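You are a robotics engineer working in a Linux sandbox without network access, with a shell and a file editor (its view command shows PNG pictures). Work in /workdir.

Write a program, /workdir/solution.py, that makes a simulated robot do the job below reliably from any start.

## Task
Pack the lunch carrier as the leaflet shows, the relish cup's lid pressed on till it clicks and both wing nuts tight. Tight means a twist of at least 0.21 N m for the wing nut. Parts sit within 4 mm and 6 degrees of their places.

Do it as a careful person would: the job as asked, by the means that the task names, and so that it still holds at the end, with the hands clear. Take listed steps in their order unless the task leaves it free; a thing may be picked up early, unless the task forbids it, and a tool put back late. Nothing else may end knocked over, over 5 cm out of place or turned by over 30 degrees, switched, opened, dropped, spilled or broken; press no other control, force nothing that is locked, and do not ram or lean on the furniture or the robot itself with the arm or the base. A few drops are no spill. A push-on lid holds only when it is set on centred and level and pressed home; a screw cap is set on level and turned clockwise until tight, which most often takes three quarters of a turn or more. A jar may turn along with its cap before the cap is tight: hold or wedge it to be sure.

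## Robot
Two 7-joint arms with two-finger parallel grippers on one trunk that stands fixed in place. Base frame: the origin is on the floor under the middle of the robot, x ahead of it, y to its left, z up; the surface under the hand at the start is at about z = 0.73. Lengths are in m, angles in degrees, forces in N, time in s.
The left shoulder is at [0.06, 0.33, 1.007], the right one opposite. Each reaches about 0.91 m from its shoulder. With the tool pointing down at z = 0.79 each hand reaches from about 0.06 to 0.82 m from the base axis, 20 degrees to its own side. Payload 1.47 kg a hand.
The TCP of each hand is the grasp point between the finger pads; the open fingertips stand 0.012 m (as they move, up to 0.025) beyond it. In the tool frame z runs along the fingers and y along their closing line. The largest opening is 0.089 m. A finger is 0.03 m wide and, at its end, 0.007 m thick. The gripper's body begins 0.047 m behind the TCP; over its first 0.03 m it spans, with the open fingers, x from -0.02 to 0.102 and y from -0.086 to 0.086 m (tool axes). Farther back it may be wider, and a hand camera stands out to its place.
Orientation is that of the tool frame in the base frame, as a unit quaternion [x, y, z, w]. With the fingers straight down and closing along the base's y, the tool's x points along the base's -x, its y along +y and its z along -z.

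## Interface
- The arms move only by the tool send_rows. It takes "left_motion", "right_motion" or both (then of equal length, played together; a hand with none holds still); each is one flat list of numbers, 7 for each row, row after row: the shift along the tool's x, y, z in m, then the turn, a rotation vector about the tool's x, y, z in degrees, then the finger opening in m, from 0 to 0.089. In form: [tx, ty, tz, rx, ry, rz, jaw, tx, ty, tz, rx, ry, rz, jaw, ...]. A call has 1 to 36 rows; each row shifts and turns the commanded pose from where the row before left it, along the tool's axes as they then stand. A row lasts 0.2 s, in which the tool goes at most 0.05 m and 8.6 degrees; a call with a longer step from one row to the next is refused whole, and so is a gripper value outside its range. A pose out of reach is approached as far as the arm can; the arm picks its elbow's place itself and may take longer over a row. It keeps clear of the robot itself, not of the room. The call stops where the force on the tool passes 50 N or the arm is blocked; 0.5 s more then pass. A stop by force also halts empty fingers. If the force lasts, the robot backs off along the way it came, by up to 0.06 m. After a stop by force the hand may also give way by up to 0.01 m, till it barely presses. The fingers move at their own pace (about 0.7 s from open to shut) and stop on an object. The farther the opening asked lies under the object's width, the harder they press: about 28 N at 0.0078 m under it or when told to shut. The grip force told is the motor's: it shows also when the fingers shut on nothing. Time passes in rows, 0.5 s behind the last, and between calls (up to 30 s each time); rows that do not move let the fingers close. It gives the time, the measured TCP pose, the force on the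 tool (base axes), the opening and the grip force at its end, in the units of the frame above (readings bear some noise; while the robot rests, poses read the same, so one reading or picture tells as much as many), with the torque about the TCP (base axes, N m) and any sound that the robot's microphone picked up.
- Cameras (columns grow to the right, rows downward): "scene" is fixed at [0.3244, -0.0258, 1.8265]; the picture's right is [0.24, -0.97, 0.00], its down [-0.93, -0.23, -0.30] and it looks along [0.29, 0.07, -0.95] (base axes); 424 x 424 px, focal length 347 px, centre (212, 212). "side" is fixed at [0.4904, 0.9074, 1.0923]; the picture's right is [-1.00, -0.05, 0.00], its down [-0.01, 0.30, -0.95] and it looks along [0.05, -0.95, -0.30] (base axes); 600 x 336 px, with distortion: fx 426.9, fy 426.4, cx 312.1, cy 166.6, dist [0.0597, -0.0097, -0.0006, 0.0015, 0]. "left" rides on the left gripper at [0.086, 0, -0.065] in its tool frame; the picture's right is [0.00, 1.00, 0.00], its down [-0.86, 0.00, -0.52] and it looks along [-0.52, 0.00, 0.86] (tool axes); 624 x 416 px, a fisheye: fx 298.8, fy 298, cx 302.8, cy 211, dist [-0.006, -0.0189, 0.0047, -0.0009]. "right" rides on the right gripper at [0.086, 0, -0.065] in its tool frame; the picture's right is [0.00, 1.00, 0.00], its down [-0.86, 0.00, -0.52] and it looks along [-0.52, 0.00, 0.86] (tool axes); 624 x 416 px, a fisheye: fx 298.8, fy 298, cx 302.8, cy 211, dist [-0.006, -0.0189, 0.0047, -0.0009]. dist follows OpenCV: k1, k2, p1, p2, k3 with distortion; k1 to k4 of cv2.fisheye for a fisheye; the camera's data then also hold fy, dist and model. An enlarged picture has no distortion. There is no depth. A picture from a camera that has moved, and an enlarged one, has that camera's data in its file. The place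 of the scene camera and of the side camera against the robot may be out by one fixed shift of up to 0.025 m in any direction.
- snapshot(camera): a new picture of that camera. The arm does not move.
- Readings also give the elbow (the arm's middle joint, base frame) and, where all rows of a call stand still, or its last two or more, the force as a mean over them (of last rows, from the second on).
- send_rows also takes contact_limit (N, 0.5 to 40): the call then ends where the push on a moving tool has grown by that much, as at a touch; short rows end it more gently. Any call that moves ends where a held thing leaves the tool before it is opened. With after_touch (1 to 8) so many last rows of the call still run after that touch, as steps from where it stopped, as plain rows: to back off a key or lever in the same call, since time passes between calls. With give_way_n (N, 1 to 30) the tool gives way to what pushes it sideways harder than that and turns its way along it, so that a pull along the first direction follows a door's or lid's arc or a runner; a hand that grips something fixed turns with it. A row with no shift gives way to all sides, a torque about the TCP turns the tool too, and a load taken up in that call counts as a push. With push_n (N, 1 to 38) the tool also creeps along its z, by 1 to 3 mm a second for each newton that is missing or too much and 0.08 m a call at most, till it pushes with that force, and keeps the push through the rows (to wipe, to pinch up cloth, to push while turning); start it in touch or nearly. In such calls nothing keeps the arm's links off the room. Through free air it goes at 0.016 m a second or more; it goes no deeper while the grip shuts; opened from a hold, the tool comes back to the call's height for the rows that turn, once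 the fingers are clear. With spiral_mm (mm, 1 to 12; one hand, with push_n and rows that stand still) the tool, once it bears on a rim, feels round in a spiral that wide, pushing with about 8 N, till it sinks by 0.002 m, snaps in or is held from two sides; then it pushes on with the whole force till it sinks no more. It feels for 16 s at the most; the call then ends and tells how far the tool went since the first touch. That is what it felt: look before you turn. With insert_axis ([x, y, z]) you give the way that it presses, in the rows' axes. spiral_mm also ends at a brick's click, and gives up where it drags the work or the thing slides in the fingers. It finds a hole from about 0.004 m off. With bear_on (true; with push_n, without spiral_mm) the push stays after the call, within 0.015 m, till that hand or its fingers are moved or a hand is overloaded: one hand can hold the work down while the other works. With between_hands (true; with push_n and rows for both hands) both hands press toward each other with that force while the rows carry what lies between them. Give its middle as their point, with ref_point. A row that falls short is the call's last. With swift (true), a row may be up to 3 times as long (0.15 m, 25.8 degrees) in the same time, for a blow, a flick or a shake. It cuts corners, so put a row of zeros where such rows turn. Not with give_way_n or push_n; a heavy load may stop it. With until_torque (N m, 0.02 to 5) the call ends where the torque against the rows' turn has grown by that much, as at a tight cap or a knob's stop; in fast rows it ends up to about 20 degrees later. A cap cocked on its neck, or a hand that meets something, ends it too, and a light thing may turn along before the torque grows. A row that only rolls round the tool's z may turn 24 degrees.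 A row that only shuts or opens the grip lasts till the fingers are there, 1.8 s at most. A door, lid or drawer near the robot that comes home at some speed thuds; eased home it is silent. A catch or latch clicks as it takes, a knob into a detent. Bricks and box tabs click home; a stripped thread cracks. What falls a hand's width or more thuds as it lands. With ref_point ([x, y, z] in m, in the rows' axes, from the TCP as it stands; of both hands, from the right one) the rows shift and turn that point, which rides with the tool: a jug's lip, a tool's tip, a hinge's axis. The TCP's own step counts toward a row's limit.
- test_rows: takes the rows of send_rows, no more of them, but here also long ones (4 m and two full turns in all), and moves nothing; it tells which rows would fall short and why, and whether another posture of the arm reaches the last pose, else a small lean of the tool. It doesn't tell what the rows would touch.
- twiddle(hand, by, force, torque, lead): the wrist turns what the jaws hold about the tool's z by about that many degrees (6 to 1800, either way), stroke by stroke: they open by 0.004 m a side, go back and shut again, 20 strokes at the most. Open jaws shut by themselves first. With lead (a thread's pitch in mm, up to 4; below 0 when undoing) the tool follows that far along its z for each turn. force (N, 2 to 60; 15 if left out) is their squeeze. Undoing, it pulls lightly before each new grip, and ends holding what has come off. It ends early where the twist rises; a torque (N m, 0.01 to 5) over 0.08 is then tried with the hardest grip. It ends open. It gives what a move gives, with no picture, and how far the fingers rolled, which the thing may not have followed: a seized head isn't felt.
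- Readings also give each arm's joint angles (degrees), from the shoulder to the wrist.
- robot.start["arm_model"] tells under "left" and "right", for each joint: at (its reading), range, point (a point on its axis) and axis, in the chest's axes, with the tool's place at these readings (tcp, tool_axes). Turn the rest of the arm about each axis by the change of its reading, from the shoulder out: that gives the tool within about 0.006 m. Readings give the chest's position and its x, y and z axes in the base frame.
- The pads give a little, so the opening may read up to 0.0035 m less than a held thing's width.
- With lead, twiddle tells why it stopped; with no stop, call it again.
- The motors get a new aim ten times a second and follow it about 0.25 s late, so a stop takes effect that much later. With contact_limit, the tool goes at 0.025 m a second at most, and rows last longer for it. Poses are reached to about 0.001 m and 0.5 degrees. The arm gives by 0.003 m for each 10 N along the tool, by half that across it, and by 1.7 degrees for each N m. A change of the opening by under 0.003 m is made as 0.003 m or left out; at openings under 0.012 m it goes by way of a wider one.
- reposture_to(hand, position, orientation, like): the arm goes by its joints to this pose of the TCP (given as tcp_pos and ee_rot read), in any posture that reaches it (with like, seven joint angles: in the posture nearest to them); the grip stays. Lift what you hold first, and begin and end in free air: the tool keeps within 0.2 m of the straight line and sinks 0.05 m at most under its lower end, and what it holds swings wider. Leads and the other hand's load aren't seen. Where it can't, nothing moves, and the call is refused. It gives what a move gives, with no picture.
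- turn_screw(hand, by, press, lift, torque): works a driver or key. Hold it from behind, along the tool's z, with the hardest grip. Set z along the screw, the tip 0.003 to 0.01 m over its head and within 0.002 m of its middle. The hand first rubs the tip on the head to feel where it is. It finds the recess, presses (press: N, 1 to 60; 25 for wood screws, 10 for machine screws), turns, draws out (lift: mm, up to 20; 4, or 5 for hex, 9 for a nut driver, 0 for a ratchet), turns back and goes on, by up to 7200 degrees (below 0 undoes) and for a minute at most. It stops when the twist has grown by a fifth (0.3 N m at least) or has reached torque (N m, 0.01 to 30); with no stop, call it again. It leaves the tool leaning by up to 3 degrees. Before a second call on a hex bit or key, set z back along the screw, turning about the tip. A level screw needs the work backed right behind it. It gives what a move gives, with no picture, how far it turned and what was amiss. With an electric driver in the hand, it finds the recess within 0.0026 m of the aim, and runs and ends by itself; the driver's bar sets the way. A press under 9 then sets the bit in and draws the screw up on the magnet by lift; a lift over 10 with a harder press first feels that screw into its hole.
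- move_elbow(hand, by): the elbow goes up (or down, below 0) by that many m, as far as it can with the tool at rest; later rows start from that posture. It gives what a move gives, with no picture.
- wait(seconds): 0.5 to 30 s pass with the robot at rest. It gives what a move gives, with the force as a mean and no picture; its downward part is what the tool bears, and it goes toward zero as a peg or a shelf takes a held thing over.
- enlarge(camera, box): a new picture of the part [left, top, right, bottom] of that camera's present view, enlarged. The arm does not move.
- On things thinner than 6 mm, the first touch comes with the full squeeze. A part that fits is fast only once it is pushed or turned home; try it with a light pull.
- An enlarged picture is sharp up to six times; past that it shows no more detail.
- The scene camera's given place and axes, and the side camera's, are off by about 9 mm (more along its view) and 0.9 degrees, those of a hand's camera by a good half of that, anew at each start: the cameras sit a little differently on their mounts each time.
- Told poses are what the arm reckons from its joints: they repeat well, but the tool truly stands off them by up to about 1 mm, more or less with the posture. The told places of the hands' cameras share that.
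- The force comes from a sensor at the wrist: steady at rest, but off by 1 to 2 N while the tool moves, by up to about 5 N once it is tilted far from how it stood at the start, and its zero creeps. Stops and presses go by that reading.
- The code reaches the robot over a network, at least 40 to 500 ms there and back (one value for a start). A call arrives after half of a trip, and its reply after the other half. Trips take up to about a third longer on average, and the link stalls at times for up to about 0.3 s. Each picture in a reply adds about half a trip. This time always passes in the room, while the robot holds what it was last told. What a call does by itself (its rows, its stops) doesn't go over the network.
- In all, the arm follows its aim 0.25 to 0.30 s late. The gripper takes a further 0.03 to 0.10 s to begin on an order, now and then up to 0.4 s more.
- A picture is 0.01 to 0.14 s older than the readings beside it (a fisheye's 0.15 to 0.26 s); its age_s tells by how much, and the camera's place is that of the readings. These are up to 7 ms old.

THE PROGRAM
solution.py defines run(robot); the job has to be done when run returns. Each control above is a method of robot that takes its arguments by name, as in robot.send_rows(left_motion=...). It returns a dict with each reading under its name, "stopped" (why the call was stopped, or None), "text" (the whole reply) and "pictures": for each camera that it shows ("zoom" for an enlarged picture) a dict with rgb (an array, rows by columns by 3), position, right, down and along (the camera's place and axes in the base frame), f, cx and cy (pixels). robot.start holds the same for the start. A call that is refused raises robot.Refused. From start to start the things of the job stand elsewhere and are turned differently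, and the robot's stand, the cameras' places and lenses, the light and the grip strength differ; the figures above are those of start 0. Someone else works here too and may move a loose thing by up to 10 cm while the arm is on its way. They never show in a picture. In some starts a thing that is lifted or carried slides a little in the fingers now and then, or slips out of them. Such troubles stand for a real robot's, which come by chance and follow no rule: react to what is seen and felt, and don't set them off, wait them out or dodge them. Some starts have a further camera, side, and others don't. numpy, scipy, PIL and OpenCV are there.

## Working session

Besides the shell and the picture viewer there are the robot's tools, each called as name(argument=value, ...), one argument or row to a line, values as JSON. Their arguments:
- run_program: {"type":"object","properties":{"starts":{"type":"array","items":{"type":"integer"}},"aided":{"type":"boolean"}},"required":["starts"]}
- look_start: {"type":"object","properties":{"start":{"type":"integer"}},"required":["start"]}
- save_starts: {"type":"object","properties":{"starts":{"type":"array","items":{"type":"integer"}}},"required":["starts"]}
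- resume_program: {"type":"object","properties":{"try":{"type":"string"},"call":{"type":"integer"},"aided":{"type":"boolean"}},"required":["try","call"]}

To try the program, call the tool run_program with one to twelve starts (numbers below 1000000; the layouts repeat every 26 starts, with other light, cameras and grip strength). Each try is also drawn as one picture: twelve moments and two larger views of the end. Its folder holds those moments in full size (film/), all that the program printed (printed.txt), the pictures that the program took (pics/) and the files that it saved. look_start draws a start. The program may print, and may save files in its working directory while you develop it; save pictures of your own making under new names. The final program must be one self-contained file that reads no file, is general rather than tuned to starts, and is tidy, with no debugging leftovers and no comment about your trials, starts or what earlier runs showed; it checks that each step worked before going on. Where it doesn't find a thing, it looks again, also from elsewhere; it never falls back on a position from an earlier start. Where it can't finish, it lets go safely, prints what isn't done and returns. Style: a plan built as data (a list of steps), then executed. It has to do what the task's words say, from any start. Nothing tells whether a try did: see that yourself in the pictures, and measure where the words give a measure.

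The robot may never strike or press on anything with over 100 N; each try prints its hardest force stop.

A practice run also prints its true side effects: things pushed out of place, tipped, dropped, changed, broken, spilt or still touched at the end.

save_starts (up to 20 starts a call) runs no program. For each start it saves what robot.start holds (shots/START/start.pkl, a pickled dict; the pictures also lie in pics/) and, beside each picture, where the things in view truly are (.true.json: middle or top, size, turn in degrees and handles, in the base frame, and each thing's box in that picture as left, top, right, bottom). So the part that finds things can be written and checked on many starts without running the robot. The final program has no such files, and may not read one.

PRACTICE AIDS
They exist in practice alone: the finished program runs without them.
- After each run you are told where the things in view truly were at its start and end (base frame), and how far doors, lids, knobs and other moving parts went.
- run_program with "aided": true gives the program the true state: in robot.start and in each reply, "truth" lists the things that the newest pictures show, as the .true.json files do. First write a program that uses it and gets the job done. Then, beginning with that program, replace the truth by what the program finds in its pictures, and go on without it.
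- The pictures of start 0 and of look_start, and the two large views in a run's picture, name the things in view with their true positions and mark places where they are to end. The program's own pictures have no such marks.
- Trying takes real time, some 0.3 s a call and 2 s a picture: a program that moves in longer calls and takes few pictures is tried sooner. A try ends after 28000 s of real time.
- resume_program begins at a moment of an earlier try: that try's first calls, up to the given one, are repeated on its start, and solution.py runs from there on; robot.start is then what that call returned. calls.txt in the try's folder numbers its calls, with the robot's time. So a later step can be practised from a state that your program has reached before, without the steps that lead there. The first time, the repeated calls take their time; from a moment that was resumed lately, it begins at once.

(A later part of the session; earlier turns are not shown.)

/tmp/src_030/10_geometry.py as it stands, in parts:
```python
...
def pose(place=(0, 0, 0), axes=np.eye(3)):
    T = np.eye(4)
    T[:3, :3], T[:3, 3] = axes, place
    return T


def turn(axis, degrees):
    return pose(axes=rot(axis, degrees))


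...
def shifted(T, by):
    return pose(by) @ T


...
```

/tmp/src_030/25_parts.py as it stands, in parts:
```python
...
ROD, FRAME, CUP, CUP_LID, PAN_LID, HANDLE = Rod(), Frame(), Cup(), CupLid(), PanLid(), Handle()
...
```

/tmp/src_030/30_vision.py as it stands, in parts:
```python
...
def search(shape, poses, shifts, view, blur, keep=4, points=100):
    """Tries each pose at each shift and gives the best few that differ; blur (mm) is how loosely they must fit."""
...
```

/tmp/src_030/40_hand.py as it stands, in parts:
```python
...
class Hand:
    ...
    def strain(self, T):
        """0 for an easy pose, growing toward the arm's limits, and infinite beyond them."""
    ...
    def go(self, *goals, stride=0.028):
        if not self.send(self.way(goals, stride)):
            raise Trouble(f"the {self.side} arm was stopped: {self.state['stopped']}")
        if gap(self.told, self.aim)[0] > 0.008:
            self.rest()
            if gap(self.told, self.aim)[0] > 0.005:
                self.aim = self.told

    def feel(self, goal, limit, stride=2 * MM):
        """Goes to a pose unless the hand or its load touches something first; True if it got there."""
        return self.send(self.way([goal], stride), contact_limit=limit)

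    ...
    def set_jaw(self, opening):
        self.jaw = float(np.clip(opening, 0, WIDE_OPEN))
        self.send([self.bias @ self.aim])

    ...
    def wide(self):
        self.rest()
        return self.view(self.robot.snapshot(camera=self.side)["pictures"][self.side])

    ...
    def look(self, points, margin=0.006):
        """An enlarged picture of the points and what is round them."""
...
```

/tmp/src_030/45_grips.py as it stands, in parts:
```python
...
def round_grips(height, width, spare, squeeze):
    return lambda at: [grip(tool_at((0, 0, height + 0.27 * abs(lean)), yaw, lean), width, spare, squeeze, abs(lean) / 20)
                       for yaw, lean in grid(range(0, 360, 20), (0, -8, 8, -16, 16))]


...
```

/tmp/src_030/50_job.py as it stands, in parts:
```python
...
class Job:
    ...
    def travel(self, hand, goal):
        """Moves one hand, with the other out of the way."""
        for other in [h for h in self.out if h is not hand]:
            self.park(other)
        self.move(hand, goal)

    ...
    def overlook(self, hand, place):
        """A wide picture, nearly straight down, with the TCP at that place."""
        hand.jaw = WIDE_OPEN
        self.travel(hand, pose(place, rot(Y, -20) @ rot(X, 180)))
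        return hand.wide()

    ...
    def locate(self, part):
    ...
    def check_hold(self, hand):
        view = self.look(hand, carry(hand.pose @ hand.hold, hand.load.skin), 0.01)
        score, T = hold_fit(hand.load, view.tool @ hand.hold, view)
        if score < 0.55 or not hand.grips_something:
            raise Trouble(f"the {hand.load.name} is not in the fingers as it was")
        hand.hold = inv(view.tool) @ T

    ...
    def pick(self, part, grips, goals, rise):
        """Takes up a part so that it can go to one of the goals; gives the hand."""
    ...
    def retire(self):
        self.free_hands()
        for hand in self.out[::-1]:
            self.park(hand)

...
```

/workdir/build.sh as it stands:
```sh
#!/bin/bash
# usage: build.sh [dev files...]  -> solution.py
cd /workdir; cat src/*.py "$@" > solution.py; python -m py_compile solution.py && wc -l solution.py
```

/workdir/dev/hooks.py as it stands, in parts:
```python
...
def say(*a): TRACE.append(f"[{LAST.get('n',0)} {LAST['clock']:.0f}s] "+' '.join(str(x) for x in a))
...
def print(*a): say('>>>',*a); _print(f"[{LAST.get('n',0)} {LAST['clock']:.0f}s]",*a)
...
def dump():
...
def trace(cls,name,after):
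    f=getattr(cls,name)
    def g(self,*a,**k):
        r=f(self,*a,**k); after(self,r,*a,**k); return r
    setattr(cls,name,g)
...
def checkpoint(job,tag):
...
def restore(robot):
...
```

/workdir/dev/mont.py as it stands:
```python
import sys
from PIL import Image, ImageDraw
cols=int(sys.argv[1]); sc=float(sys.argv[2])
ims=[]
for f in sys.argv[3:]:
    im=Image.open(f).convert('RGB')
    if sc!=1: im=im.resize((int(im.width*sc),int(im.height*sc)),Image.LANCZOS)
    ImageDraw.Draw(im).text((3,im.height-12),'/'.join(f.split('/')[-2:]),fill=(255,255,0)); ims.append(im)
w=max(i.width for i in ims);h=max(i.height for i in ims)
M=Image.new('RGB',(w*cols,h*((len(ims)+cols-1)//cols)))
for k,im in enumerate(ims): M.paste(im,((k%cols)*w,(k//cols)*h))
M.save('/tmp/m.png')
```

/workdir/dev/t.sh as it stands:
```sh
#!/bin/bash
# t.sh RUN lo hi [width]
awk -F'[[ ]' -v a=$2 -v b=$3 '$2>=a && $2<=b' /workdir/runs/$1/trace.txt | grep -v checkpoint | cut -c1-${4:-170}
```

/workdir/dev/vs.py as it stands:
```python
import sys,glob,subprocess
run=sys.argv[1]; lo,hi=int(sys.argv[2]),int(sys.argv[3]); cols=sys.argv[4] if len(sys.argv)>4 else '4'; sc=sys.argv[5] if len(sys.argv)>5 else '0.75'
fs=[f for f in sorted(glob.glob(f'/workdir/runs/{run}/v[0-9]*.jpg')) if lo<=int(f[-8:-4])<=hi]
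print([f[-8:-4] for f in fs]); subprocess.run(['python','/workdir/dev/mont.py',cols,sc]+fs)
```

```bash
cd /workdir; grep -E "####|checkpoint" runs/030_start108/trace.txt | head -24; python dev/mont.py 3 1 runs/030_start111/v0558.jpg runs/030_start111/v0597.jpg runs/030_start111/v0604.jpg; dev/t.sh 030_start111 500 610
```

```text
[0 0s] #### look over the table and find the frame
[23 54s] checkpoint look over the table and find the frame 23
[23 54s] #### thread the blue pan on the rods
[71 132s] checkpoint thread the blue pan on the rods 71
[71 132s] #### thread the yellow pan on the rods
[137 250s] checkpoint thread the yellow pan on the rods 137
[137 250s] #### thread the green pan on the rods
[188 334s] checkpoint thread the green pan on the rods 188
[188 334s] #### thread the red pan on the rods
[236 405s] checkpoint thread the red pan on the rods 236
[236 405s] #### set the relish cup in the red pan
[275 466s] checkpoint set the relish cup in the red pan 275
[275 466s] #### set the lid on the relish cup
[312 519s] checkpoint set the lid on the relish cup 312
[312 519s] #### press the relish cup's lid home
[337 557s] checkpoint press the relish cup's lid home 337
[337 557s] #### set the pan lid on the red pan
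[373 613s] checkpoint set the pan lid on the red pan 373
[373 613s] #### thread the handle on the rods
[423 689s] checkpoint thread the handle on the rods 423
[423 689s] #### set the first wing nut on a rod
[488 800s] checkpoint set the first wing nut on a rod 488
[488 800s] #### spin the first wing nut down
[670 1096s] checkpoint spin the first wing nut down 670
[500 921s] follow red pan [553.  -76.6 851.4] y30.7 t0.8 q0.83 frame [552.8 -77.1 730. ] y30.6 t0.0
[500 921s] #### set the lid on the relish cup
[500 921s] == relish cup lid left grip [ 0.  -0.  23.6] y-80.0 t180.0 at [737.3 128.4 733.2] y0.0 t1.3
[507 941s] sight relish cup lid [737.2 129.1 734.7] y0.0 t0.4 q0.85
[507 941s] == relish cup lid left grip [ 0.  -0.  23.6] y-80.0 t180.0 at [737.2 129.1 734.7] y0.0 t0.4
[511 948s] sight relish cup lid [737.1 129.4 734.5] y0.0 t0.4 q0.86
[513 952s] feel True tool [737.1 129.2 758.2] y-80.2 t179.6 F [-0.4 -1.2  1.6]
[518 958s] hold vs plan [ 0.  -0.2  0.3  0.3 -0.   0.2] q0.84 jaw 51.8 17.5
[519 962s] SOUND ['heard: thud'] []
[519 962s] stop: stopped in row 8 (left hand): the held thing left the tool; the commanded pose is now the measured one
[519 962s] >>> Could not set the lid on the relish cup: the left arm was stopped: stopped in row 8 (left hand): the held thing left the tool; the commanded pose is now th
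[519 962s] #### look over the table and find the frame
[524 970s] survey l (0.62, 0.29) pan lid:0.98 known 7
[530 982s] survey r (0.62, 0.29) handle:0.62 known 8
[535 990s] follow red pan [553.3 -76.1 850. ] y30.7 t1.7 q0.00 frame [553.2 -76.6 730. ] y30.7 t0.0
[536 990s] follow red pan [552.9 -76.6 851.3] y30.7 t0.7 q0.83 frame [552.7 -77.1 730. ] y30.6 t0.0
[536 990s] #### set the lid on the relish cup
[540 999s] survey r (0.62, 0.29)  known 8
[546 1009s] survey l (0.62, 0.29)  known 8
[550 1016s] survey l (0.62, 0.08) relish cup lid:0.84 known 9
[550 1016s] == relish cup lid right grip [ 0.   0.  23.6] y40.0 t180.0 at [571.2 145.8 731.4] y0.1 t5.7
[558 1038s] >>> Could not set the lid on the relish cup: the relish cup lid is no longer where it was.
[558 1038s] #### look over the table and find the frame
[565 1055s] survey l (0.62, 0.29) pan lid:0.98 known 7
[571 1068s] survey r (0.62, 0.29) handle:0.61 known 8
[576 1075s] follow red pan [552.9 -76.2 850. ] y30.9 t1.6 q0.00 frame [552.8 -76.7 730. ] y30.8 t0.0
[577 1075s] follow red pan [552.7 -76.6 851.2] y30.7 t0.9 q0.83 frame [552.6 -77.1 730. ] y30.6 t0.0
[577 1075s] #### set the lid on the relish cup
[581 1084s] survey r (0.62, 0.29)  known 8
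[587 1095s] survey l (0.62, 0.29)  known 8
[591 1101s] survey l (0.62, 0.08) relish cup lid:0.84 known 9
[591 1101s] == relish cup lid right grip [ 0.   0.  23.6] y40.0 t180.0 at [570.6 145.6 730.3] y0.1 t5.8
[597 1121s] sight relish cup lid [566.4 140.6 725.8] y-1.9 t17.1 q0.56
[597 1121s] == relish cup lid left grip [ 0.  -0.  23.6] y-0.0 t180.0 at [566.4 140.6 725.8] y-1.9 t17.1
[604 1142s] >>> Could not set the lid on the relish cup: the relish cup lid is no longer where it was.
[604 1142s] #### look over the table and find the frame
[609 1152s] survey l (0.62, 0.29) pan lid:0.98 known 7
```

View /tmp/m.png

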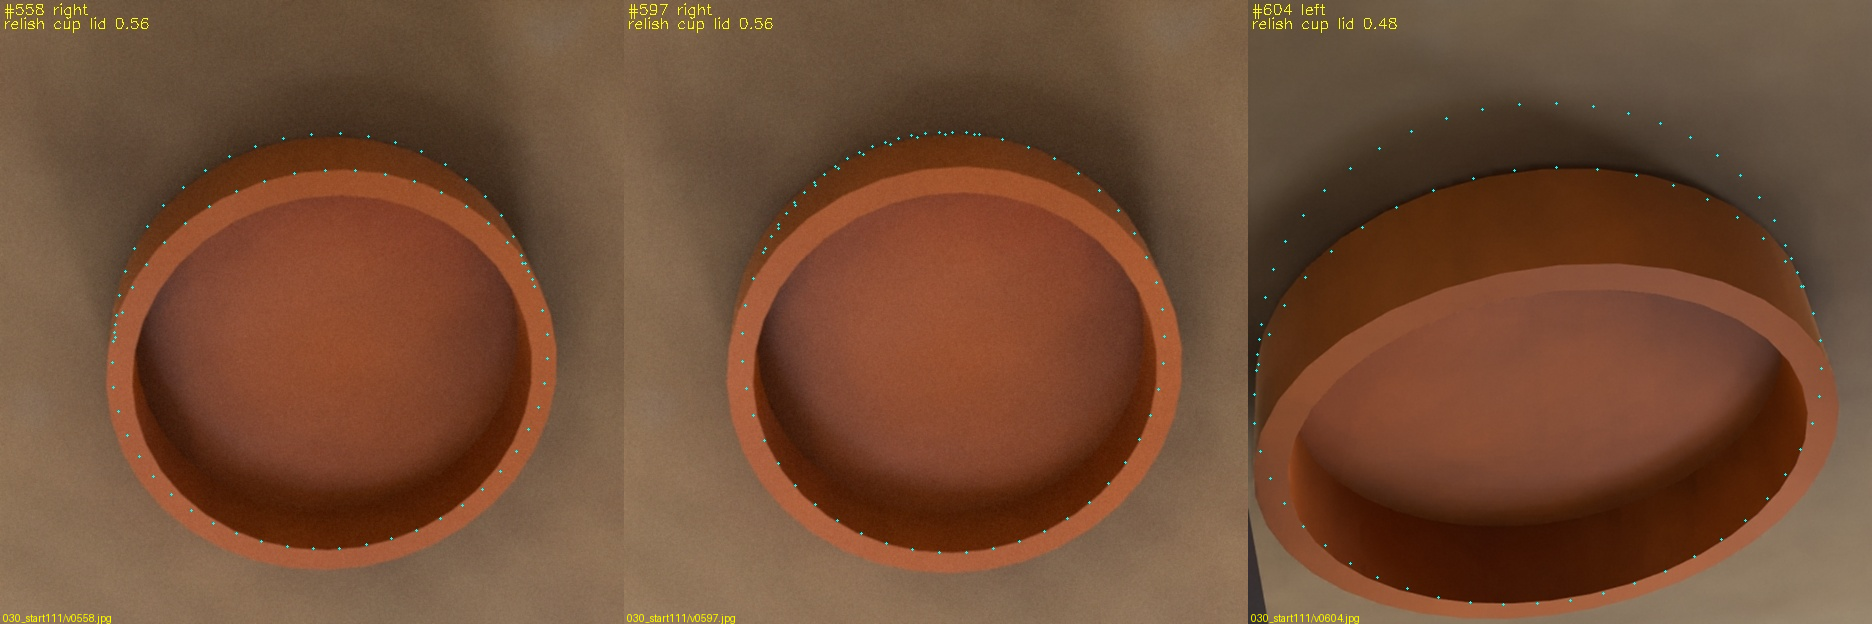

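```bash
cd /workdir; cat > dev/x10.py <<'EOF'


def run(robot):
    job=restore(robot)
    try:
        part=CUP
        hand=job.pick(part, round_grips(8,46,4,3), [job.locate(part)], 0.04)
        job.check_hold(hand)
        home=job.homes[part]
        T=hand.pose
        # tilt by 75 degrees about the closing axis, camera rising
        goal=pose(home[:3,3]+0.05*Z, T[:3,:3])@turn(Y,75)
        say('strain',hand.strain(goal))
        job.travel(hand,goal)
        hand.feel(shifted(goal,-0.02*Z),3)
        hand.load=None; hand.set_jaw(0.07); hand.go(shifted(hand.pose,0.08*Z))
        checkpoint(job,'tipped')
        v=job.overlook(hand,(0.62,0.03+0.29*hand.outward,1.0))
        job.look(hand,[home[:3,3]],0.08)
        job.travel(hand,pose(home[:3,3]+0.14*Z,T[:3,:3]))
        hand.wide(); job.look(hand,[home[:3,3]],0.05)
        job.retire(); checkpoint(job,'end')
    finally: dump()
EOF
./build.sh dev/hooks.py runs/030_start108/ck_236.txt dev/x10.py
```

```text
1934 solution.py
```

resume_program(
  try="030_start108",
  call=236,
)

```text
start 108: the program ran to its end; ended at 487 s after 42 calls; force stops 0; side effects: none; picture: runs/031_start108/film.png
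truly, at the start (base frame, m): carrier frame middle [0.55, -0.075, 0.83], turned -105.0 degrees; blue lunch pan middle [0.537, -0.465, 0.759], turned 61.0 degrees; yellow lunch pan middle [0.562, 0.319, 0.759], turned 111.0 degrees; green lunch pan middle [0.56, -0.29, 0.759], turned 0.0 degrees; red lunch pan middle [0.559, 0.136, 0.759], turned -1.0 degrees; relish cup middle [0.735, 0.173, 0.75], turned -91.0 degrees; lunch pan lid middle [0.735, 0.288, 0.751], turned -91.0 degrees; carrier handle middle [0.735, -0.31, 0.778], turned -90.0 degrees; relish cup lid middle [0.733, 0.091, 0.744], turned -91.0 degrees; wing nut middle [0.691, -0.415, 0.745], turned -40.0 degrees; wing nut middle [0.784, -0.398, 0.745], turned 95.0 degrees; parts board middle [0.63, 0.21, 0.734], turned -91.0 degrees; parts board middle [0.63, -0.365, 0.734], turned -90.0 degrees
truly, at the end (base frame, m): carrier frame middle [0.55, -0.076, 0.83], turned -105.0 degrees; blue lunch pan middle [0.551, -0.076, 0.757], turned 76.0 degrees; yellow lunch pan middle [0.551, -0.075, 0.795], turned -104.0 degrees; green lunch pan middle [0.55, -0.075, 0.833], turned 75.0 degrees; red lunch pan middle [0.55, -0.075, 0.871], turned 75.0 degrees; relish cup middle [0.729, 0.213, 0.75], turned 123.0 degrees; lunch pan lid middle [0.739, 0.292, 0.751], turned -91.0 degrees; carrier handle middle [0.735, -0.31, 0.778], turned -90.0 degrees; relish cup lid middle [0.734, 0.09, 0.744], turned -91.0 degrees; wing nut middle [0.69, -0.414, 0.745], turned -40.0 degrees; wing nut middle [0.784, -0.396, 0.745], turned 95.0 degrees; parts board middle [0.63, -0.365, 0.734], turned -90.0 degrees
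```

```bash
cd /workdir; cat runs/031_start108/trace.txt | cut -c1-200; python dev/vs.py 031_start108 0 2000 4 0.75
```

```text
[236 0s] == relish cup left grip [-2.4 -2.  32.6] y-140.0 t172.0 at [735.7 172.4 739.3] y0.0 t0.5
[243 423s] sight relish cup [734.6 172.1 737.7] y0.0 t0.3 q0.95
[243 423s] == relish cup left grip [-0.5  3.1 32.6] y-80.0 t172.0 at [734.6 172.1 737.7] y0.0 t0.3
[247 431s] sight relish cup [734.9 172.4 737.7] y0.0 t0.3 q0.92
[249 435s] feel True tool [733.  174.9 772. ] y-80.2 t171.8 F [-0.5 -0.4  0.1]
[254 440s] hold vs plan [-0.1  0.5 -1.9 -0.2  0.   0.8] q0.84 jaw 45.2 19.0
[254 440s] strain 0.3477044932055832
[262 457s] feel False load [743.7 139.8 791.9] y7.2 t72.1 F [-0.7 -1.4  5.2]
[264 460s] checkpoint tipped 264
[278 487s] checkpoint end 278
['0243', '0247', '0254', '0268', '0269', '0274', '0275']
```

View /tmp/m.png

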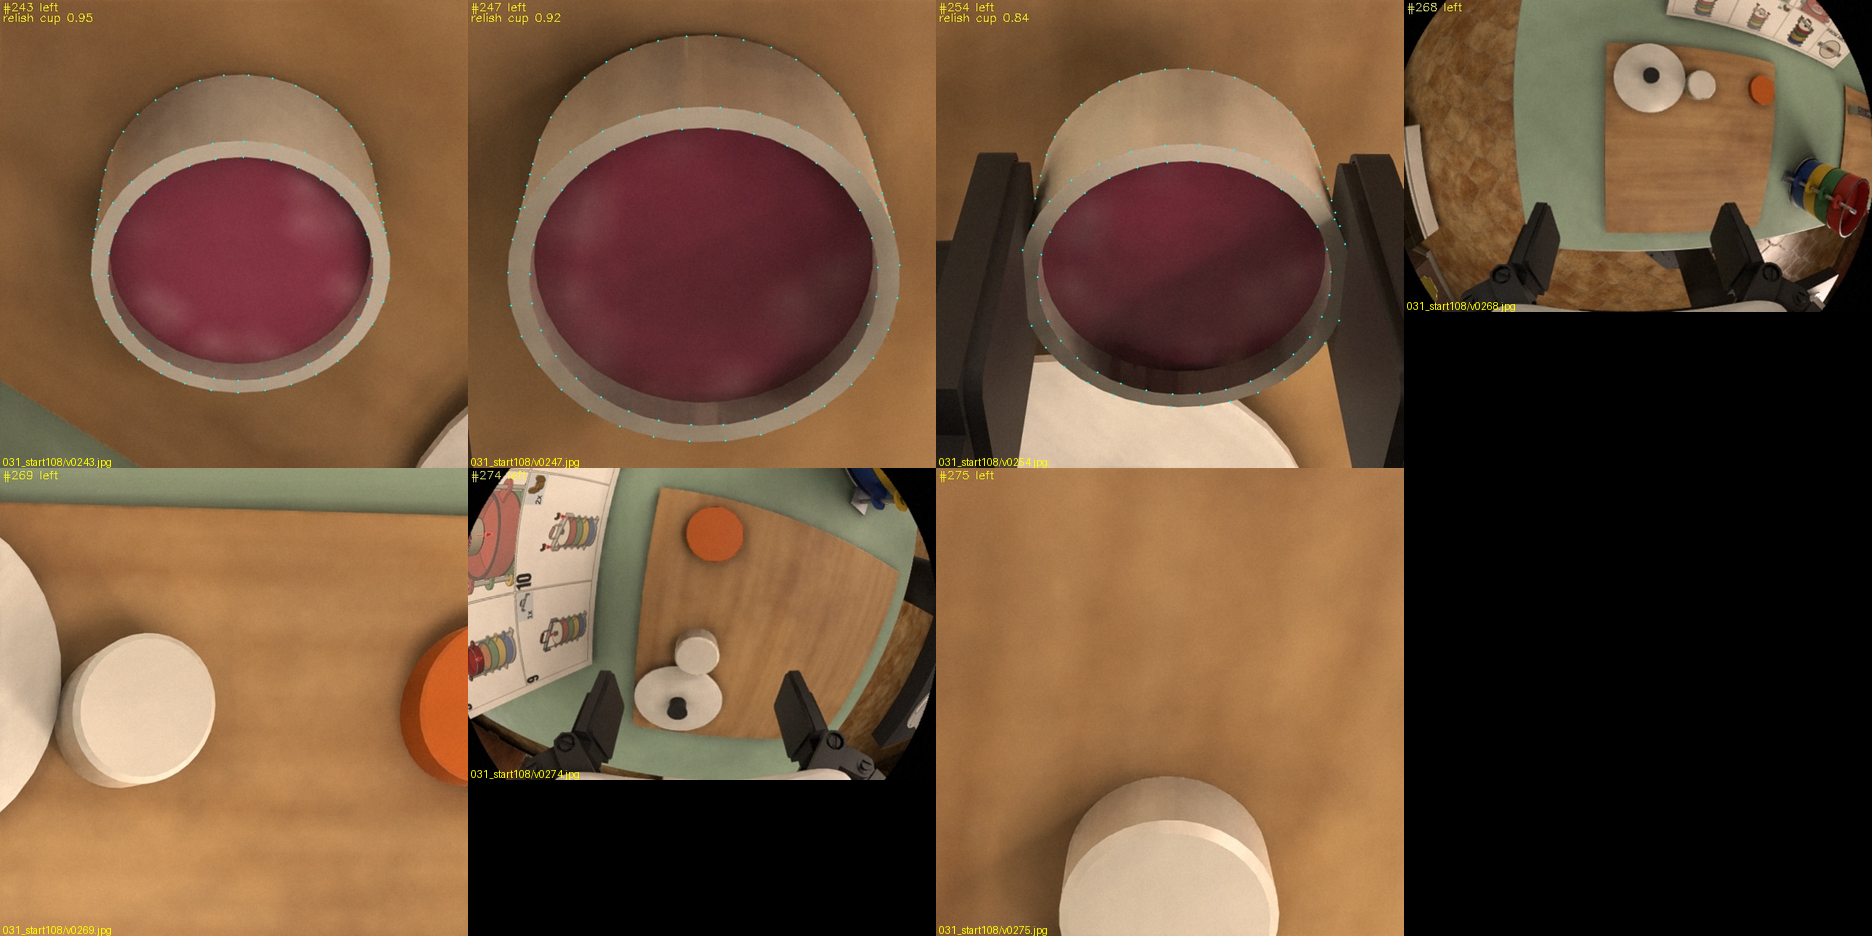

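```bash
cd /workdir; dev/t.sh 030_start109 50 125 150; dev/t.sh 030_start109 300 415 150 | grep -v "^.*rod \["; dev/t.sh 030_start109 680 760 150
```

```text
[51 92s] rod [590.   -6.  930.9] was [590.   -6.3 929.7] elev 84 q0.76
[55 97s] rod [ 589.9 -153.9  930.9] was [ 589.8 -154.3  929.7] elev 84 q0.77
[55 97s] frame [589.9 -80.1 729.7] y89.9 t0.0 miss 0.07
[59 102s] hold vs plan [ 0.1 -1.1 -0.4 -0.7 -0.1 -0.7] q0.91 jaw 5.6 27.0
[60 104s] feel True load [589.9 -80.2 912.6] y90.1 t0.3 F [ 0.   0.  -2.7]
[63 108s] lined [-0.5 -0.2  0.9] asked [0. 0. 0.]
[64 112s] feel True load [590.5 -80.5 890.5] y90.1 t0.3 F [ 0.2 -0.3 -2.4]
[66 113s] rod [590.1  -5.8 931.5] was [590.   -6.1 929.7] elev 53 q0.74
[68 123s] feel False load [590.9 -79.3 739.3] y89.8 t0.4 F [ 0.4  0.7 -1.4]
[73 129s] lined [-0.1 -0.2 -0.1] asked [0.3 0.1 0.1]
[74 130s] feel False load [589.4 -80.7 739.8] y89.9 t0.4 F [ 0.1 -0.1 -2. ]
[76 133s] lined [ 0.1  0.  -0.2] asked [0. 0. 0.]
[77 134s] feel False load [590.1 -80.3 739.1] y89.9 t0.3 F [-0.1  0.  -2.1]
[79 137s] lined [0.2 0.3 0.3] asked [0. 0. 0.]
[80 139s] feel False load [591.3 -79.1 739.1] y89.9 t0.3 F [ 0.1  0.  -2.3]
[83 142s] lined [-0.3 -0.2  0.3] asked [0. 0. 0.]
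[84 144s] feel False load [588.6 -80.5 739.4] y89.9 t0.1 F [ 0.  -0.1 -2.2]
[88 149s] lined [-0.6 -0.1  0.2] asked [-0.4 -0.3 -0.2]
[89 150s] feel False load [589.3 -79.2 739.5] y89.9 t0.0 F [ 0.2 -0.1 -2.2]
[98 161s] lined [-0.3 -0.2 -0.2] asked [-0.2  0.7  0.1]
[99 163s] feel False load [590.4 -80.4 739.2] y89.9 t0.0 F [ 0.  -0.1 -2.3]
[104 169s] lined [ 0.  -0.1  0.1] asked [0.4 0.2 0.1]
[104 169s] >>> Could not thread the blue pan on the rods: the blue pan does not go down to its seat.
[104 169s] #### thread the blue pan on the rods
[106 180s] feel True load [590.4 -78.6 952.9] y89.9 t0.3 F [ 0.1 -0.1 -2.5]
[108 182s] hold vs plan [-0.6 -1.2 -1.8 -0.9 -0.6 -3.5] q0.92 jaw 5.1 26.9
[112 185s] rod [592.6  -7.7 930.7] was [590.   -6.1 929.7] elev 82 q0.71
[116 190s] rod [ 586.9 -155.4  931.4] was [ 589.9 -154.1  929.7] elev 82 q0.74
[116 190s] frame [589.7 -81.7 729.7] y87.8 t0.0 miss 0.04
[120 194s] hold vs plan [-0.6 -1.3 -1.9 -0.9 -0.6 -3.5] q0.93 jaw 5.1 26.9
[121 197s] feel True load [590.2 -81.4 913.5] y87.9 t0.3 F [-0.1 -0.2 -2.1]
[307 480s] frame [588.7 -82.4 729.7] y88.6 t0.0 miss 0.02
[311 485s] hold vs plan [-0.2  1.  -0.2  0.3  0.  -0.2] q0.89 jaw 5.6 26.9
[312 488s] feel True load [588.2 -82.3 912.1] y-91.3 t0.5 F [ 0.   0.2 -0.8]
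[314 490s] lined [-0.4 -0.2 -0.1] asked [0. 0. 0.]
[315 493s] feel False load [587.8 -82.7 902.4] y-91.5 t0.4 F [-0.1  0.   0.9]
[315 493s] >>> Could not thread the red pan on the rods: the red pan does not go over the rods.
[315 493s] #### thread the red pan on the rods
[317 497s] feel True load [587.7 -82.9 952.8] y-91.5 t0.2 F [-0.1  0.1 -0.6]
[319 498s] hold vs plan [-1.   0.8 -2.5  0.1  0.1  2. ] q0.88 jaw 5.1 26.9
[327 506s] frame [588.7 -82.4 729.7] y88.6 t0.0 miss 0.06
[331 511s] hold vs plan [-1.   0.9 -2.7  0.3  0.2  2. ] q0.88 jaw 5.1 27.2
[332 514s] feel True load [588.4 -82.8 912.7] y-91.0 t0.3 F [ 0.1  0.4 -0.5]
[337 520s] lined [0.  0.2 0.5] asked [ 0.3 -0.4 -0. ]
[338 524s] feel True load [588.8 -82.4 889.9] y-91.5 t0.3 F [ 0.   0.3 -0.5]
[341 528s] feel False load [589.7 -82.4 852.1] y-91.5 t0.1 F [0.1 0.1 0.5]
[346 534s] lined [-0.3  0.1  0.2] asked [ 0.4 -0.1  0.1]
[347 536s] feel False load [589.3 -82.5 851.9] y-91.4 t0.4 F [-0.4  0.   0.6]
[350 540s] lined [-0.2  0.2 -0.2] asked [0. 0. 0.]
[351 541s] feel False load [588.4 -82.1 852.3] y-91.4 t0.2 F [0.  0.1 0.5]
[363 556s] lined [0.1 0.2 0.5] asked [0.9 0.2 0.1]
[364 558s] feel False load [590.3 -82.1 851.8] y-91.4 t0.2 F [-0.9 -0.1  0.7]
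[366 560s] lined [ 0.3 -0.1  0.5] asked [0. 0. 0.]
[367 562s] feel False load [588.3 -82.1 851.8] y-91.4 t0.3 F [0.  0.1 0.4]
[375 572s] lined [-0.  -0.  -0.2] asked [0.5 0.3 0.1]
[376 573s] feel False load [589.5 -81.4 852.1] y-91.4 t0.1 F [-0.2  0.   0.6]
[386 585s] lined [ 0.4 -0.  -0.1] asked [ 1.5 -0.1  0. ]
[387 587s] feel False load [589.6 -82.6 852.4] y-91.4 t0.5 F [-0.4  0.   0.8]
[393 594s] lined [-0.4  0.1  0.1] asked [0.7 0.2 0.2]
[393 594s] >>> Could not thread the red pan on the rods: the red pan does not go down to its seat.
[393 594s] #### look over the table and find the frame
[394 600s] feel True load [589.1 -82.2 952.5] y-91.4 t0.3 F [-0.1  0.1 -1. ]
[399 608s] hold vs plan [-1.1  0.9 -3.   0.3  0.4  2. ] q0.87 jaw 5.1 26.7
[401 613s] feel False load [546.5 130.1 739.8] y176.5 t0.6 F [-0.1  0.2  0.6]
[409 627s] survey l (0.62, 0.29) red pan:0.78 handle:0.33 pan lid:0.97 relish cup:0.88 relish cup lid:0.84 known 8
[415 640s] survey r (0.62, 0.29) handle:0.69 known 9
[681 1015s] hold vs plan [-1.4  1.5 -0.7  1.3  0.  -0.4] q0.87 jaw 15.2 24.7
[682 1019s] feel True load [588.6 -83.5 910.5] y89.0 t0.3 F [ 0.3  0.1 -0.4]
[689 1027s] lined [ 0.1  0.1 -0.3] asked [ 1.5  0.3 -1.1]
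[690 1031s] feel True load [589.4 -82.1 886.7] y89.2 t0.1 F [ 0.4  0.3 -0.4]
[692 1032s] rod [590.2  -8.6 931.5] was [590.4  -8.8 929.7] elev 87 q0.72
[693 1034s] feel False load [589.4 -81.7 886. ] y89.1 t0.4 F [0.3 0.  0.5]
[697 1039s] lined [-0.5 -0.4  0.5] asked [-0.2  0.8  0. ]
[698 1040s] feel False load [590.3 -83.4 884.9] y88.8 t0.4 F [ 3.  -0.5  0.3]
[702 1044s] sight handle [586.5 -81.1 886. ] y88.7 t1.7 q0.57
[702 1044s] >>> Could not thread the handle on the rods: the handle does not sit as it should.
[702 1044s] #### look over the table and find the frame
[709 1055s] survey l (0.62, 0.29) handle:0.48 known 8
[716 1079s] survey r (0.62, 0.29) handle:0.49 known 8
[721 1098s] #### thread the handle on the rods
[721 1098s] == handle right grip [-0.   0.  76.5] y180.0 t180.0 at [591.  -81.2 886.4] y88.9 t4.9
[725 1106s] rod [590.   -8.5 931.3] was [590.4  -8.8 929.7] elev 82 q0.82
[729 1110s] rod [ 587.8 -156.7  931.2] was [ 587.7 -156.8  929.7] elev 82 q0.82
[729 1110s] frame [588.9 -82.8 729.7] y89.2 t0.0 miss 0.09
[729 1110s] == handle right grip [-0.   0.  76.5] y180.0 t180.0 at [591.  -81.2 886.4] y88.9 t4.9
[733 1120s] sight handle [590.7 -82.  886.2] y88.6 t4.8 q0.73
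[733 1120s] == handle right grip [-0.   0.  76.5] y180.0 t180.0 at [590.7 -82.  886.2] y88.6 t4.8
[737 1124s] sight handle [590.5 -81.6 886.3] y88.7 t4.7 q0.81
[739 1128s] feel True tool [584.1 -80.6 961.6] y-91.2 t175.4 F [0.4 0.1 0.5]
[744 1133s] hold vs plan [ 0.2 -1.4  0.8 -1.1 -0.3 -0.2] q0.86 jaw 14.7 22.6
[749 1144s] rod [590.3  -8.4 930. ] was [590.   -8.8 929.7] elev 73 q0.75
[753 1148s] hold vs plan [-0.3 -1.7  1.  -1.4 -0.2 -0.2] q0.87 jaw 15.2 23.4
[754 1151s] feel True load [588.4 -83.2 908.3] y-90.9 t0.5 F [ 0.6  0.1 -0.3]
[760 1158s] lined [0.3 0.2 0. ] asked [0.4 0.  0.8]
```

```bash
cd /workdir; dev/t.sh 030_start111 130 260 150 | grep -v "rod \["; dev/t.sh 030_start110 130 190 150; dev/t.sh 030_start115 90 130 150
```

```text
[130 253s] hold vs plan [-0.6  2.2 -2.7  1.5  2.3  2. ] q0.86 jaw 4.7 24.4
[138 267s] hold vs plan [-5.8  1.5 -7.3  0.7  8.5  3.3] q0.83 jaw 4.3 24.7
[139 270s] feel True load [555.  -82.8 912.7] y28.9 t0.3 F [ 0.3  0.7 -2. ]
[144 278s] lined [ 0.4  0.  -0.3] asked [-0.7 -0.4  0.3]
[145 282s] feel True load [554.3 -82.7 889.8] y28.5 t0.4 F [ 0.4  0.5 -2.2]
[148 293s] feel False load [555.4 -82.6 740. ] y28.6 t0.3 F [ 0.5  0.4 -1.2]
[153 301s] lined [ 0.1 -0.2  0.2] asked [-0.2  0.2 -0.3]
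[154 303s] feel False load [554.4 -82.3 740.4] y29.0 t0.1 F [ 0.3  0.5 -0.7]
[160 312s] lined [-0.2 -0.1  0.2] asked [-0.3  0.3  0.2]
[161 314s] feel False load [554.4 -83.4 740.2] y29.0 t0.2 F [ 0.6  0.8 -1.2]
[163 317s] lined [0.4 0.4 0.3] asked [0. 0. 0.]
[164 319s] feel False load [555.6 -82.3 740.7] y28.9 t0.4 F [ 0.5  0.4 -1.1]
[170 328s] lined [-0.1  0.   0.3] asked [-0.1  0.1  0.2]
[171 330s] feel False load [553.2 -83.1 740.8] y28.5 t0.2 F [ 0.1  0.4 -0.9]
[179 343s] lined [ 0.6  0.  -0.3] asked [ 0.   1.1 -0.4]
[180 344s] feel False load [554.4 -81.4 741. ] y28.5 t0.3 F [ 0.3  0.5 -0.6]
[190 361s] lined [-0.4 -0.2 -0.5] asked [0.  0.9 0.1]
[191 362s] feel False load [554.3 -83.3 741.4] y28.7 t0.1 F [ 0.1  1.5 -0.5]
[198 373s] lined [0.1 0.2 0. ] asked [ 0.7  0.6 -0.4]
[198 373s] >>> Could not thread the blue pan on the rods: the blue pan does not go down to its seat.
[198 373s] #### thread the blue pan on the rods
[199 376s] stop: stopped in row 13 (right hand): the held thing left the tool; the commanded pose is now the measured one
[199 376s] feel False load [555.4 -82.7 789. ] y28.8 t0.3 F [0.5 1.4 0.6]
[201 378s] >>> Could not thread the blue pan on the rods: the blue pan is not in the fingers as it was.
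[201 378s] #### look over the table and find the frame
[208 394s] survey l (0.62, 0.29) blue pan:0.68 yellow pan:0.80 green pan:0.51 handle:0.17 pan lid:0.98 relish cup:0.88 relish cup lid:0.87 known 5
[214 410s] survey r (0.62, 0.29) blue pan:0.74 green pan:0.74 red pan:0.62 handle:0.59 known 7
[219 421s] #### thread the blue pan on the rods
[219 421s] == blue pan left grip [ 0.  54.  53.1] y-0.0 t180.0 at [552.6 -79.3 737.3] y29.2 t1.0
[229 442s] frame [552.3 -78.7 730. ] y29.3 t0.0 miss 0.06
[229 442s] == blue pan left grip [ 0.  54.  53.1] y-0.0 t180.0 at [552.6 -79.3 737.3] y29.2 t1.0
[234 450s] sight blue pan [551.2 -79.5 733.9] y29.3 t0.3 q0.76
[234 450s] == blue pan left grip [ 0.  54.  53.1] y-0.0 t180.0 at [551.2 -79.5 733.9] y29.3 t0.3
[238 455s] sight blue pan [551.1 -79.6 734.1] y29.5 t0.4 q0.83
[240 459s] feel True tool [525.5 -31.6 784.6] y29.2 t179.2 F [ 0.2 -0.9  1.8]
[245 465s] hold vs plan [-0.7  1.1  2.3  0.6  0.6  1.3] q0.78 jaw 5.0 24.9
[253 478s] frame [552.2 -75.6 730. ] y30.2 t0.0 miss 0.05
[257 483s] hold vs plan [-0.8  0.9  1.9  0.4  0.6  1.1] q0.87 jaw 5.8 25.3
[258 487s] feel True load [551.5 -74.7 910. ] y29.7 t0.6 F [ 0.  -0.5 -1. ]
[131 221s] rod [599.9 -60.7 930.8] was [599.9 -60.7 930.6] elev 80 q0.85
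[135 224s] hold vs plan [ 0.1 -1.2 -1.2 -0.8 -0.  -0.8] q0.88 jaw 5.5 27.2
[136 227s] feel True load [589.9  13.3 915.1] y-82.3 t0.1 F [ 0.   0.1 -2.3]
[144 237s] lined [ 0.2 -0.4  0.2] asked [ 0.2 -0.7 -0.8]
[145 239s] feel False load [590.9  12.5 902.9] y-82.6 t0.1 F [ 0.9 -0.3 -1.9]
[145 239s] >>> Could not thread the yellow pan on the rods: the yellow pan does not go over the rods.
[145 239s] #### thread the yellow pan on the rods
[148 244s] feel True load [590.7  12.3 952.2] y-82.7 t0.1 F [ 0.1  0.4 -2.4]
[150 245s] hold vs plan [-1.2 -1.4 -6.1 -1.   0.6 -3.1] q0.91 jaw 5.3 27.2
[154 249s] rod [599.1 -60.8 930.9] was [599.9 -60.7 930.6] elev 81 q0.85
[158 253s] rod [580.6  85.8 930.1] was [580.4  86.  930.6] elev 81 q0.72
[158 253s] frame [589.9  12.5 730.6] y97.2 t0.0 miss 0.15
[162 257s] hold vs plan [-1.2 -1.7 -6.4 -1.3  0.5 -3.1] q0.90 jaw 5.3 26.8
[163 260s] feel True load [589.7  12.4 913.3] y-82.9 t0.2 F [ 0.   0.1 -2.3]
[166 264s] lined [-0.3  0.5  0. ] asked [0. 0. 0.]
[167 268s] feel True load [589.7  12.4 890.2] y-83.0 t0.2 F [ 0.1  0.1 -2.3]
[169 269s] rod [598.9 -60.6 930.9] was [599.1 -60.9 930.6] elev 59 q0.75
[170 275s] feel False load [589.8  11.3 781.9] y-83.0 t0.0 F [ 0.1  0.  -1.9]
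[172 278s] lined [ 0.2  0.3 -0.1] asked [0. 0. 0.]
[173 280s] feel False load [589.3  12.  781.9] y-83.0 t0.1 F [ 0.1  0.4 -1.7]
[185 294s] lined [ 0.1  0.  -0.2] asked [-0.8 -0.8  0.1]
[186 296s] feel False load [589.2  12.5 782. ] y-82.6 t0.3 F [ 0.5  0.2 -1.8]
[187 297s] stop: stopped in row 5 (left hand): the held thing left the tool; the commanded pose is now the measured one
[187 297s] >>> Could not thread the yellow pan on the rods: the left arm was stopped: stopped in row 5 (left hand): the held thing left the tool; the 
[187 297s] #### look over the table and find the frame
[93 173s] hold vs plan [ 0.2  1.  -0.4  0.4 -0.2 -0.1] q0.88 jaw 5.6 26.6
[97 182s] rod [620.8 -32.6 929.9] was [621.  -32.6 930.4] elev 81 q0.80
[101 187s] hold vs plan [ 0.5  1.9 -6.8  1.6 -0.1 -1.2] q0.91 jaw 5.6 27.5
[102 190s] feel True load [547.8 -26.1 913.5] y-5.1 t0.3 F [ 0.1  0.5 -2.1]
[104 193s] lined [0.3 0.2 0.2] asked [0. 0. 0.]
[105 196s] feel False load [548.1 -26.5 896.6] y-5.2 t0.4 F [ 0.1  0.6 -1.9]
[105 196s] >>> Could not thread the yellow pan on the rods: the yellow pan does not go over the rods.
[105 196s] #### thread the yellow pan on the rods
[108 202s] feel True load [548.1 -26.1 952.5] y-5.1 t0.0 F [-0.3  0.4 -1.9]
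[111 205s] hold vs plan [ 0.7  1.5 -6.5  1.3 -0.4 -1.1] q0.91 jaw 5.6 27.1
[115 210s] rod [621.2 -32.6 929.8] was [621.  -32.6 930.4] elev 81 q0.75
[119 216s] rod [473.6 -19.4 929.3] was [473.6 -19.4 930.4] elev 81 q0.86
[119 216s] frame [547.6 -26.  730.4] y174.9 t0.0 miss 0.07
[123 221s] hold vs plan [  1.2   3.6 -11.8   4.1  -0.1  -3.3] q0.92 jaw 5.6 26.8
[124 225s] feel True load [547.7 -26.  913.3] y-5.2 t0.2 F [-0.3  0.1 -2. ]
[129 232s] lined [ 0.3 -0.4 -0.6] asked [ 0.6 -0.1  0.1]
[130 236s] feel True load [548.1 -26.8 889.3] y-5.2 t0.2 F [-0.3 -0.1 -2.3]
```

```bash
cd /workdir; cat > dev/rise.py <<'EOF'
import re,glob,sys,collections
H={'blue':6,'yellow':44,'green':82,'red pan on':120,'handle':154,'relish cup in':128,'lid on the relish':144,'pan lid':156.5,'first wing nut on':195.4,'second wing nut on':195.4}
res=collections.defaultdict(list)
for run in sorted(sum([glob.glob('runs/'+a+'*') for a in sys.argv[1:]],[])):
    step=None; fz=730; vals=[]; fr=None
    def flush():
        if step and vals: res[step].append(run[-3:]+':'+','.join(vals[:3]))
    for l in open(run+'/trace.txt'):
        if '####' in l:
            flush(); vals=[]; step=next((k for k in H if k in l and ('thread' in l or 'set' in l) and not (k=='red pan on' and 'pan lid' in l)),None)
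        m=re.search(r'\] frame \[(.*?)\]',l)
        if m: fr=[float(x) for x in m.group(1).split()]; fz=fr[2]
        m=re.search(r'feel (\w+) load \[(.*?)\]',l)
        if m and step and fr:
            p=[float(x) for x in m.group(2).split()]; r=p[2]-fz-H[step]
            if m.group(1)=='False' and r<9 and r>-9: vals.append(f'{r:.1f}'+(f'/{((p[0]-fr[0])**2+(p[1]-fr[1])**2)**.5:.1f}' if 'nut' not in step else ''))
    flush()
for k,v in res.items(): print(k,' '.join(v))
EOF
python dev/rise.py 030 029
```

```text
blue 100:1.4/1.5 101:1.2/0.6 102:0.3/0.6 103:1.3/0.3 104:1.0/0.4 105:0.0/0.1 106:1.4/0.1 107:1.3/1.0 108:2.1/0.9 109:3.6/1.3,4.1/0.8,3.4/0.3 109:2.3/2.1 110:2.7/0.5,2.5/0.0,2.6/0.2 111:4.0/1.1,4.4/0.5,4.2/0.6 111:-2.4/0.6 112:1.6/0.9 113:1.2/1.1 114:2.0/0.6 115:0.6/0.2 116:1.0/0.8 117:0.5/1.7
yellow 100:1.0/0.5 101:1.0/0.4 102:-0.9/0.5 103:3.6/0.4,3.8/0.5,3.0/0.5 104:1.0/1.2 105:2.6/0.3,2.5/0.3,2.2/0.9 105:1.0/0.8 106:0.1/0.7 107:1.0/1.9 108:1.4/1.3 109:1.3/0.2 110:7.3/1.2,7.3/0.8,7.4/0.7 111:-2.1/0.3 112:-0.9/0.9 113:-1.6/0.6 114:1.1/0.9 115:-0.3/1.0 116:-0.1/0.6 117:0.2/0.4
green 100:0.6/0.8 101:1.9/0.7 102:-0.5/1.0 103:2.6/1.0,1.6/0.5 104:1.2/0.8 105:0.1/0.7 106:0.8/0.4 107:1.4/0.5 108:1.6/1.0 109:2.6/0.4,2.9/0.5,2.2/0.7 110:3.0/0.8,0.2/1.0 111:1.5/0.3 112:1.6/0.9 113:-1.7/0.1 114:1.5/0.9 115:1.2/0.9 116:1.3/1.2 117:-0.2/0.7
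red pan on 100:1.1/0.4 101:1.4/0.9 102:-0.4/0.8 103:0.7/0.6 104:1.0/0.2 105:0.2/1.0 106:0.8/0.4 107:1.3/0.7 108:1.6/1.0 109:2.4/1.0,2.2/0.6,2.6/0.4 109:2.2/0.6 110:1.4/0.7 111:0.9/0.4 112:2.5/0.6 113:-1.7/0.2 114:1.0/1.0 115:1.4/0.4 116:0.7/1.1 117:0.0/0.9
relish cup in 100:0.7/0.1 101:0.8/1.6 102:-0.6/0.4 103:0.3/1.5 104:0.2/1.5 105:-0.4/0.9 106:0.0/0.4 107:1.1/1.2 108:1.2/0.8 109:0.8/0.2 110:2.3/2.5 111:-1.7/0.6 112:-0.2/2.1 113:-1.8/0.1 114:0.6/2.0 115:-0.5/0.2 116:0.2/1.4 117:-0.2/0.8
lid on the relish 100:0.8/0.1 101:0.9/1.8 102:-0.7/0.4 103:0.3/2.3 104:-0.2/0.8 105:-0.3/1.5 106:0.0/1.0 107:0.7/0.8 108:0.9/1.5 109:0.5/0.9 110:2.2/3.1 112:-0.4/2.7 113:-1.6/0.4 114:0.9/2.0 115:-0.4/0.2 116:0.2/1.9 117:-0.2/1.4
pan lid 100:0.4/1.5 101:0.7/2.9 102:-1.3/0.4 103:0.0/1.9 104:-0.5/2.9 105:0.3/1.3 106:-0.4/0.9 107:0.7/1.6 108:0.5/1.2 109:0.6/0.6 110:0.3/3.4 112:2.1/3.8,2.3/3.6,2.2/3.8 113:-2.1/0.7 114:0.1/1.8 115:-0.9/0.8 116:0.0/1.4 117:-0.6/1.2
handle 100:0.9/0.2 101:0.0/0.9 103:2.0/0.6 104:1.4/0.7 105:0.1/0.2 106:0.4/0.5 107:0.8/0.6 108:1.4/0.9 109:2.3/1.1,1.2/1.3 109:1.8/0.7 110:0.6/0.5 112:0.8/0.6 113:0.8/0.2 114:0.6/1.5 115:0.7/1.5 116:0.7/0.6 117:0.8/1.6
second wing nut on 100:-0.6 101:4.6,4.5,3.8 103:-0.4 104:0.2 106:-0.2 107:0.2 108:4.3,0.6 109:0.1 110:2.7,3.3,3.4 112:-0.1 113:-0.2 115:-0.3 116:-0.1 117:-0.0
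first wing nut on 101:-0.1 104:-0.2 108:4.8,4.6,4.9 109:0.4 110:3.2 112:-0.5 113:-0.7 114:-0.2 115:-0.3 116:-0.1 117:0.5
```

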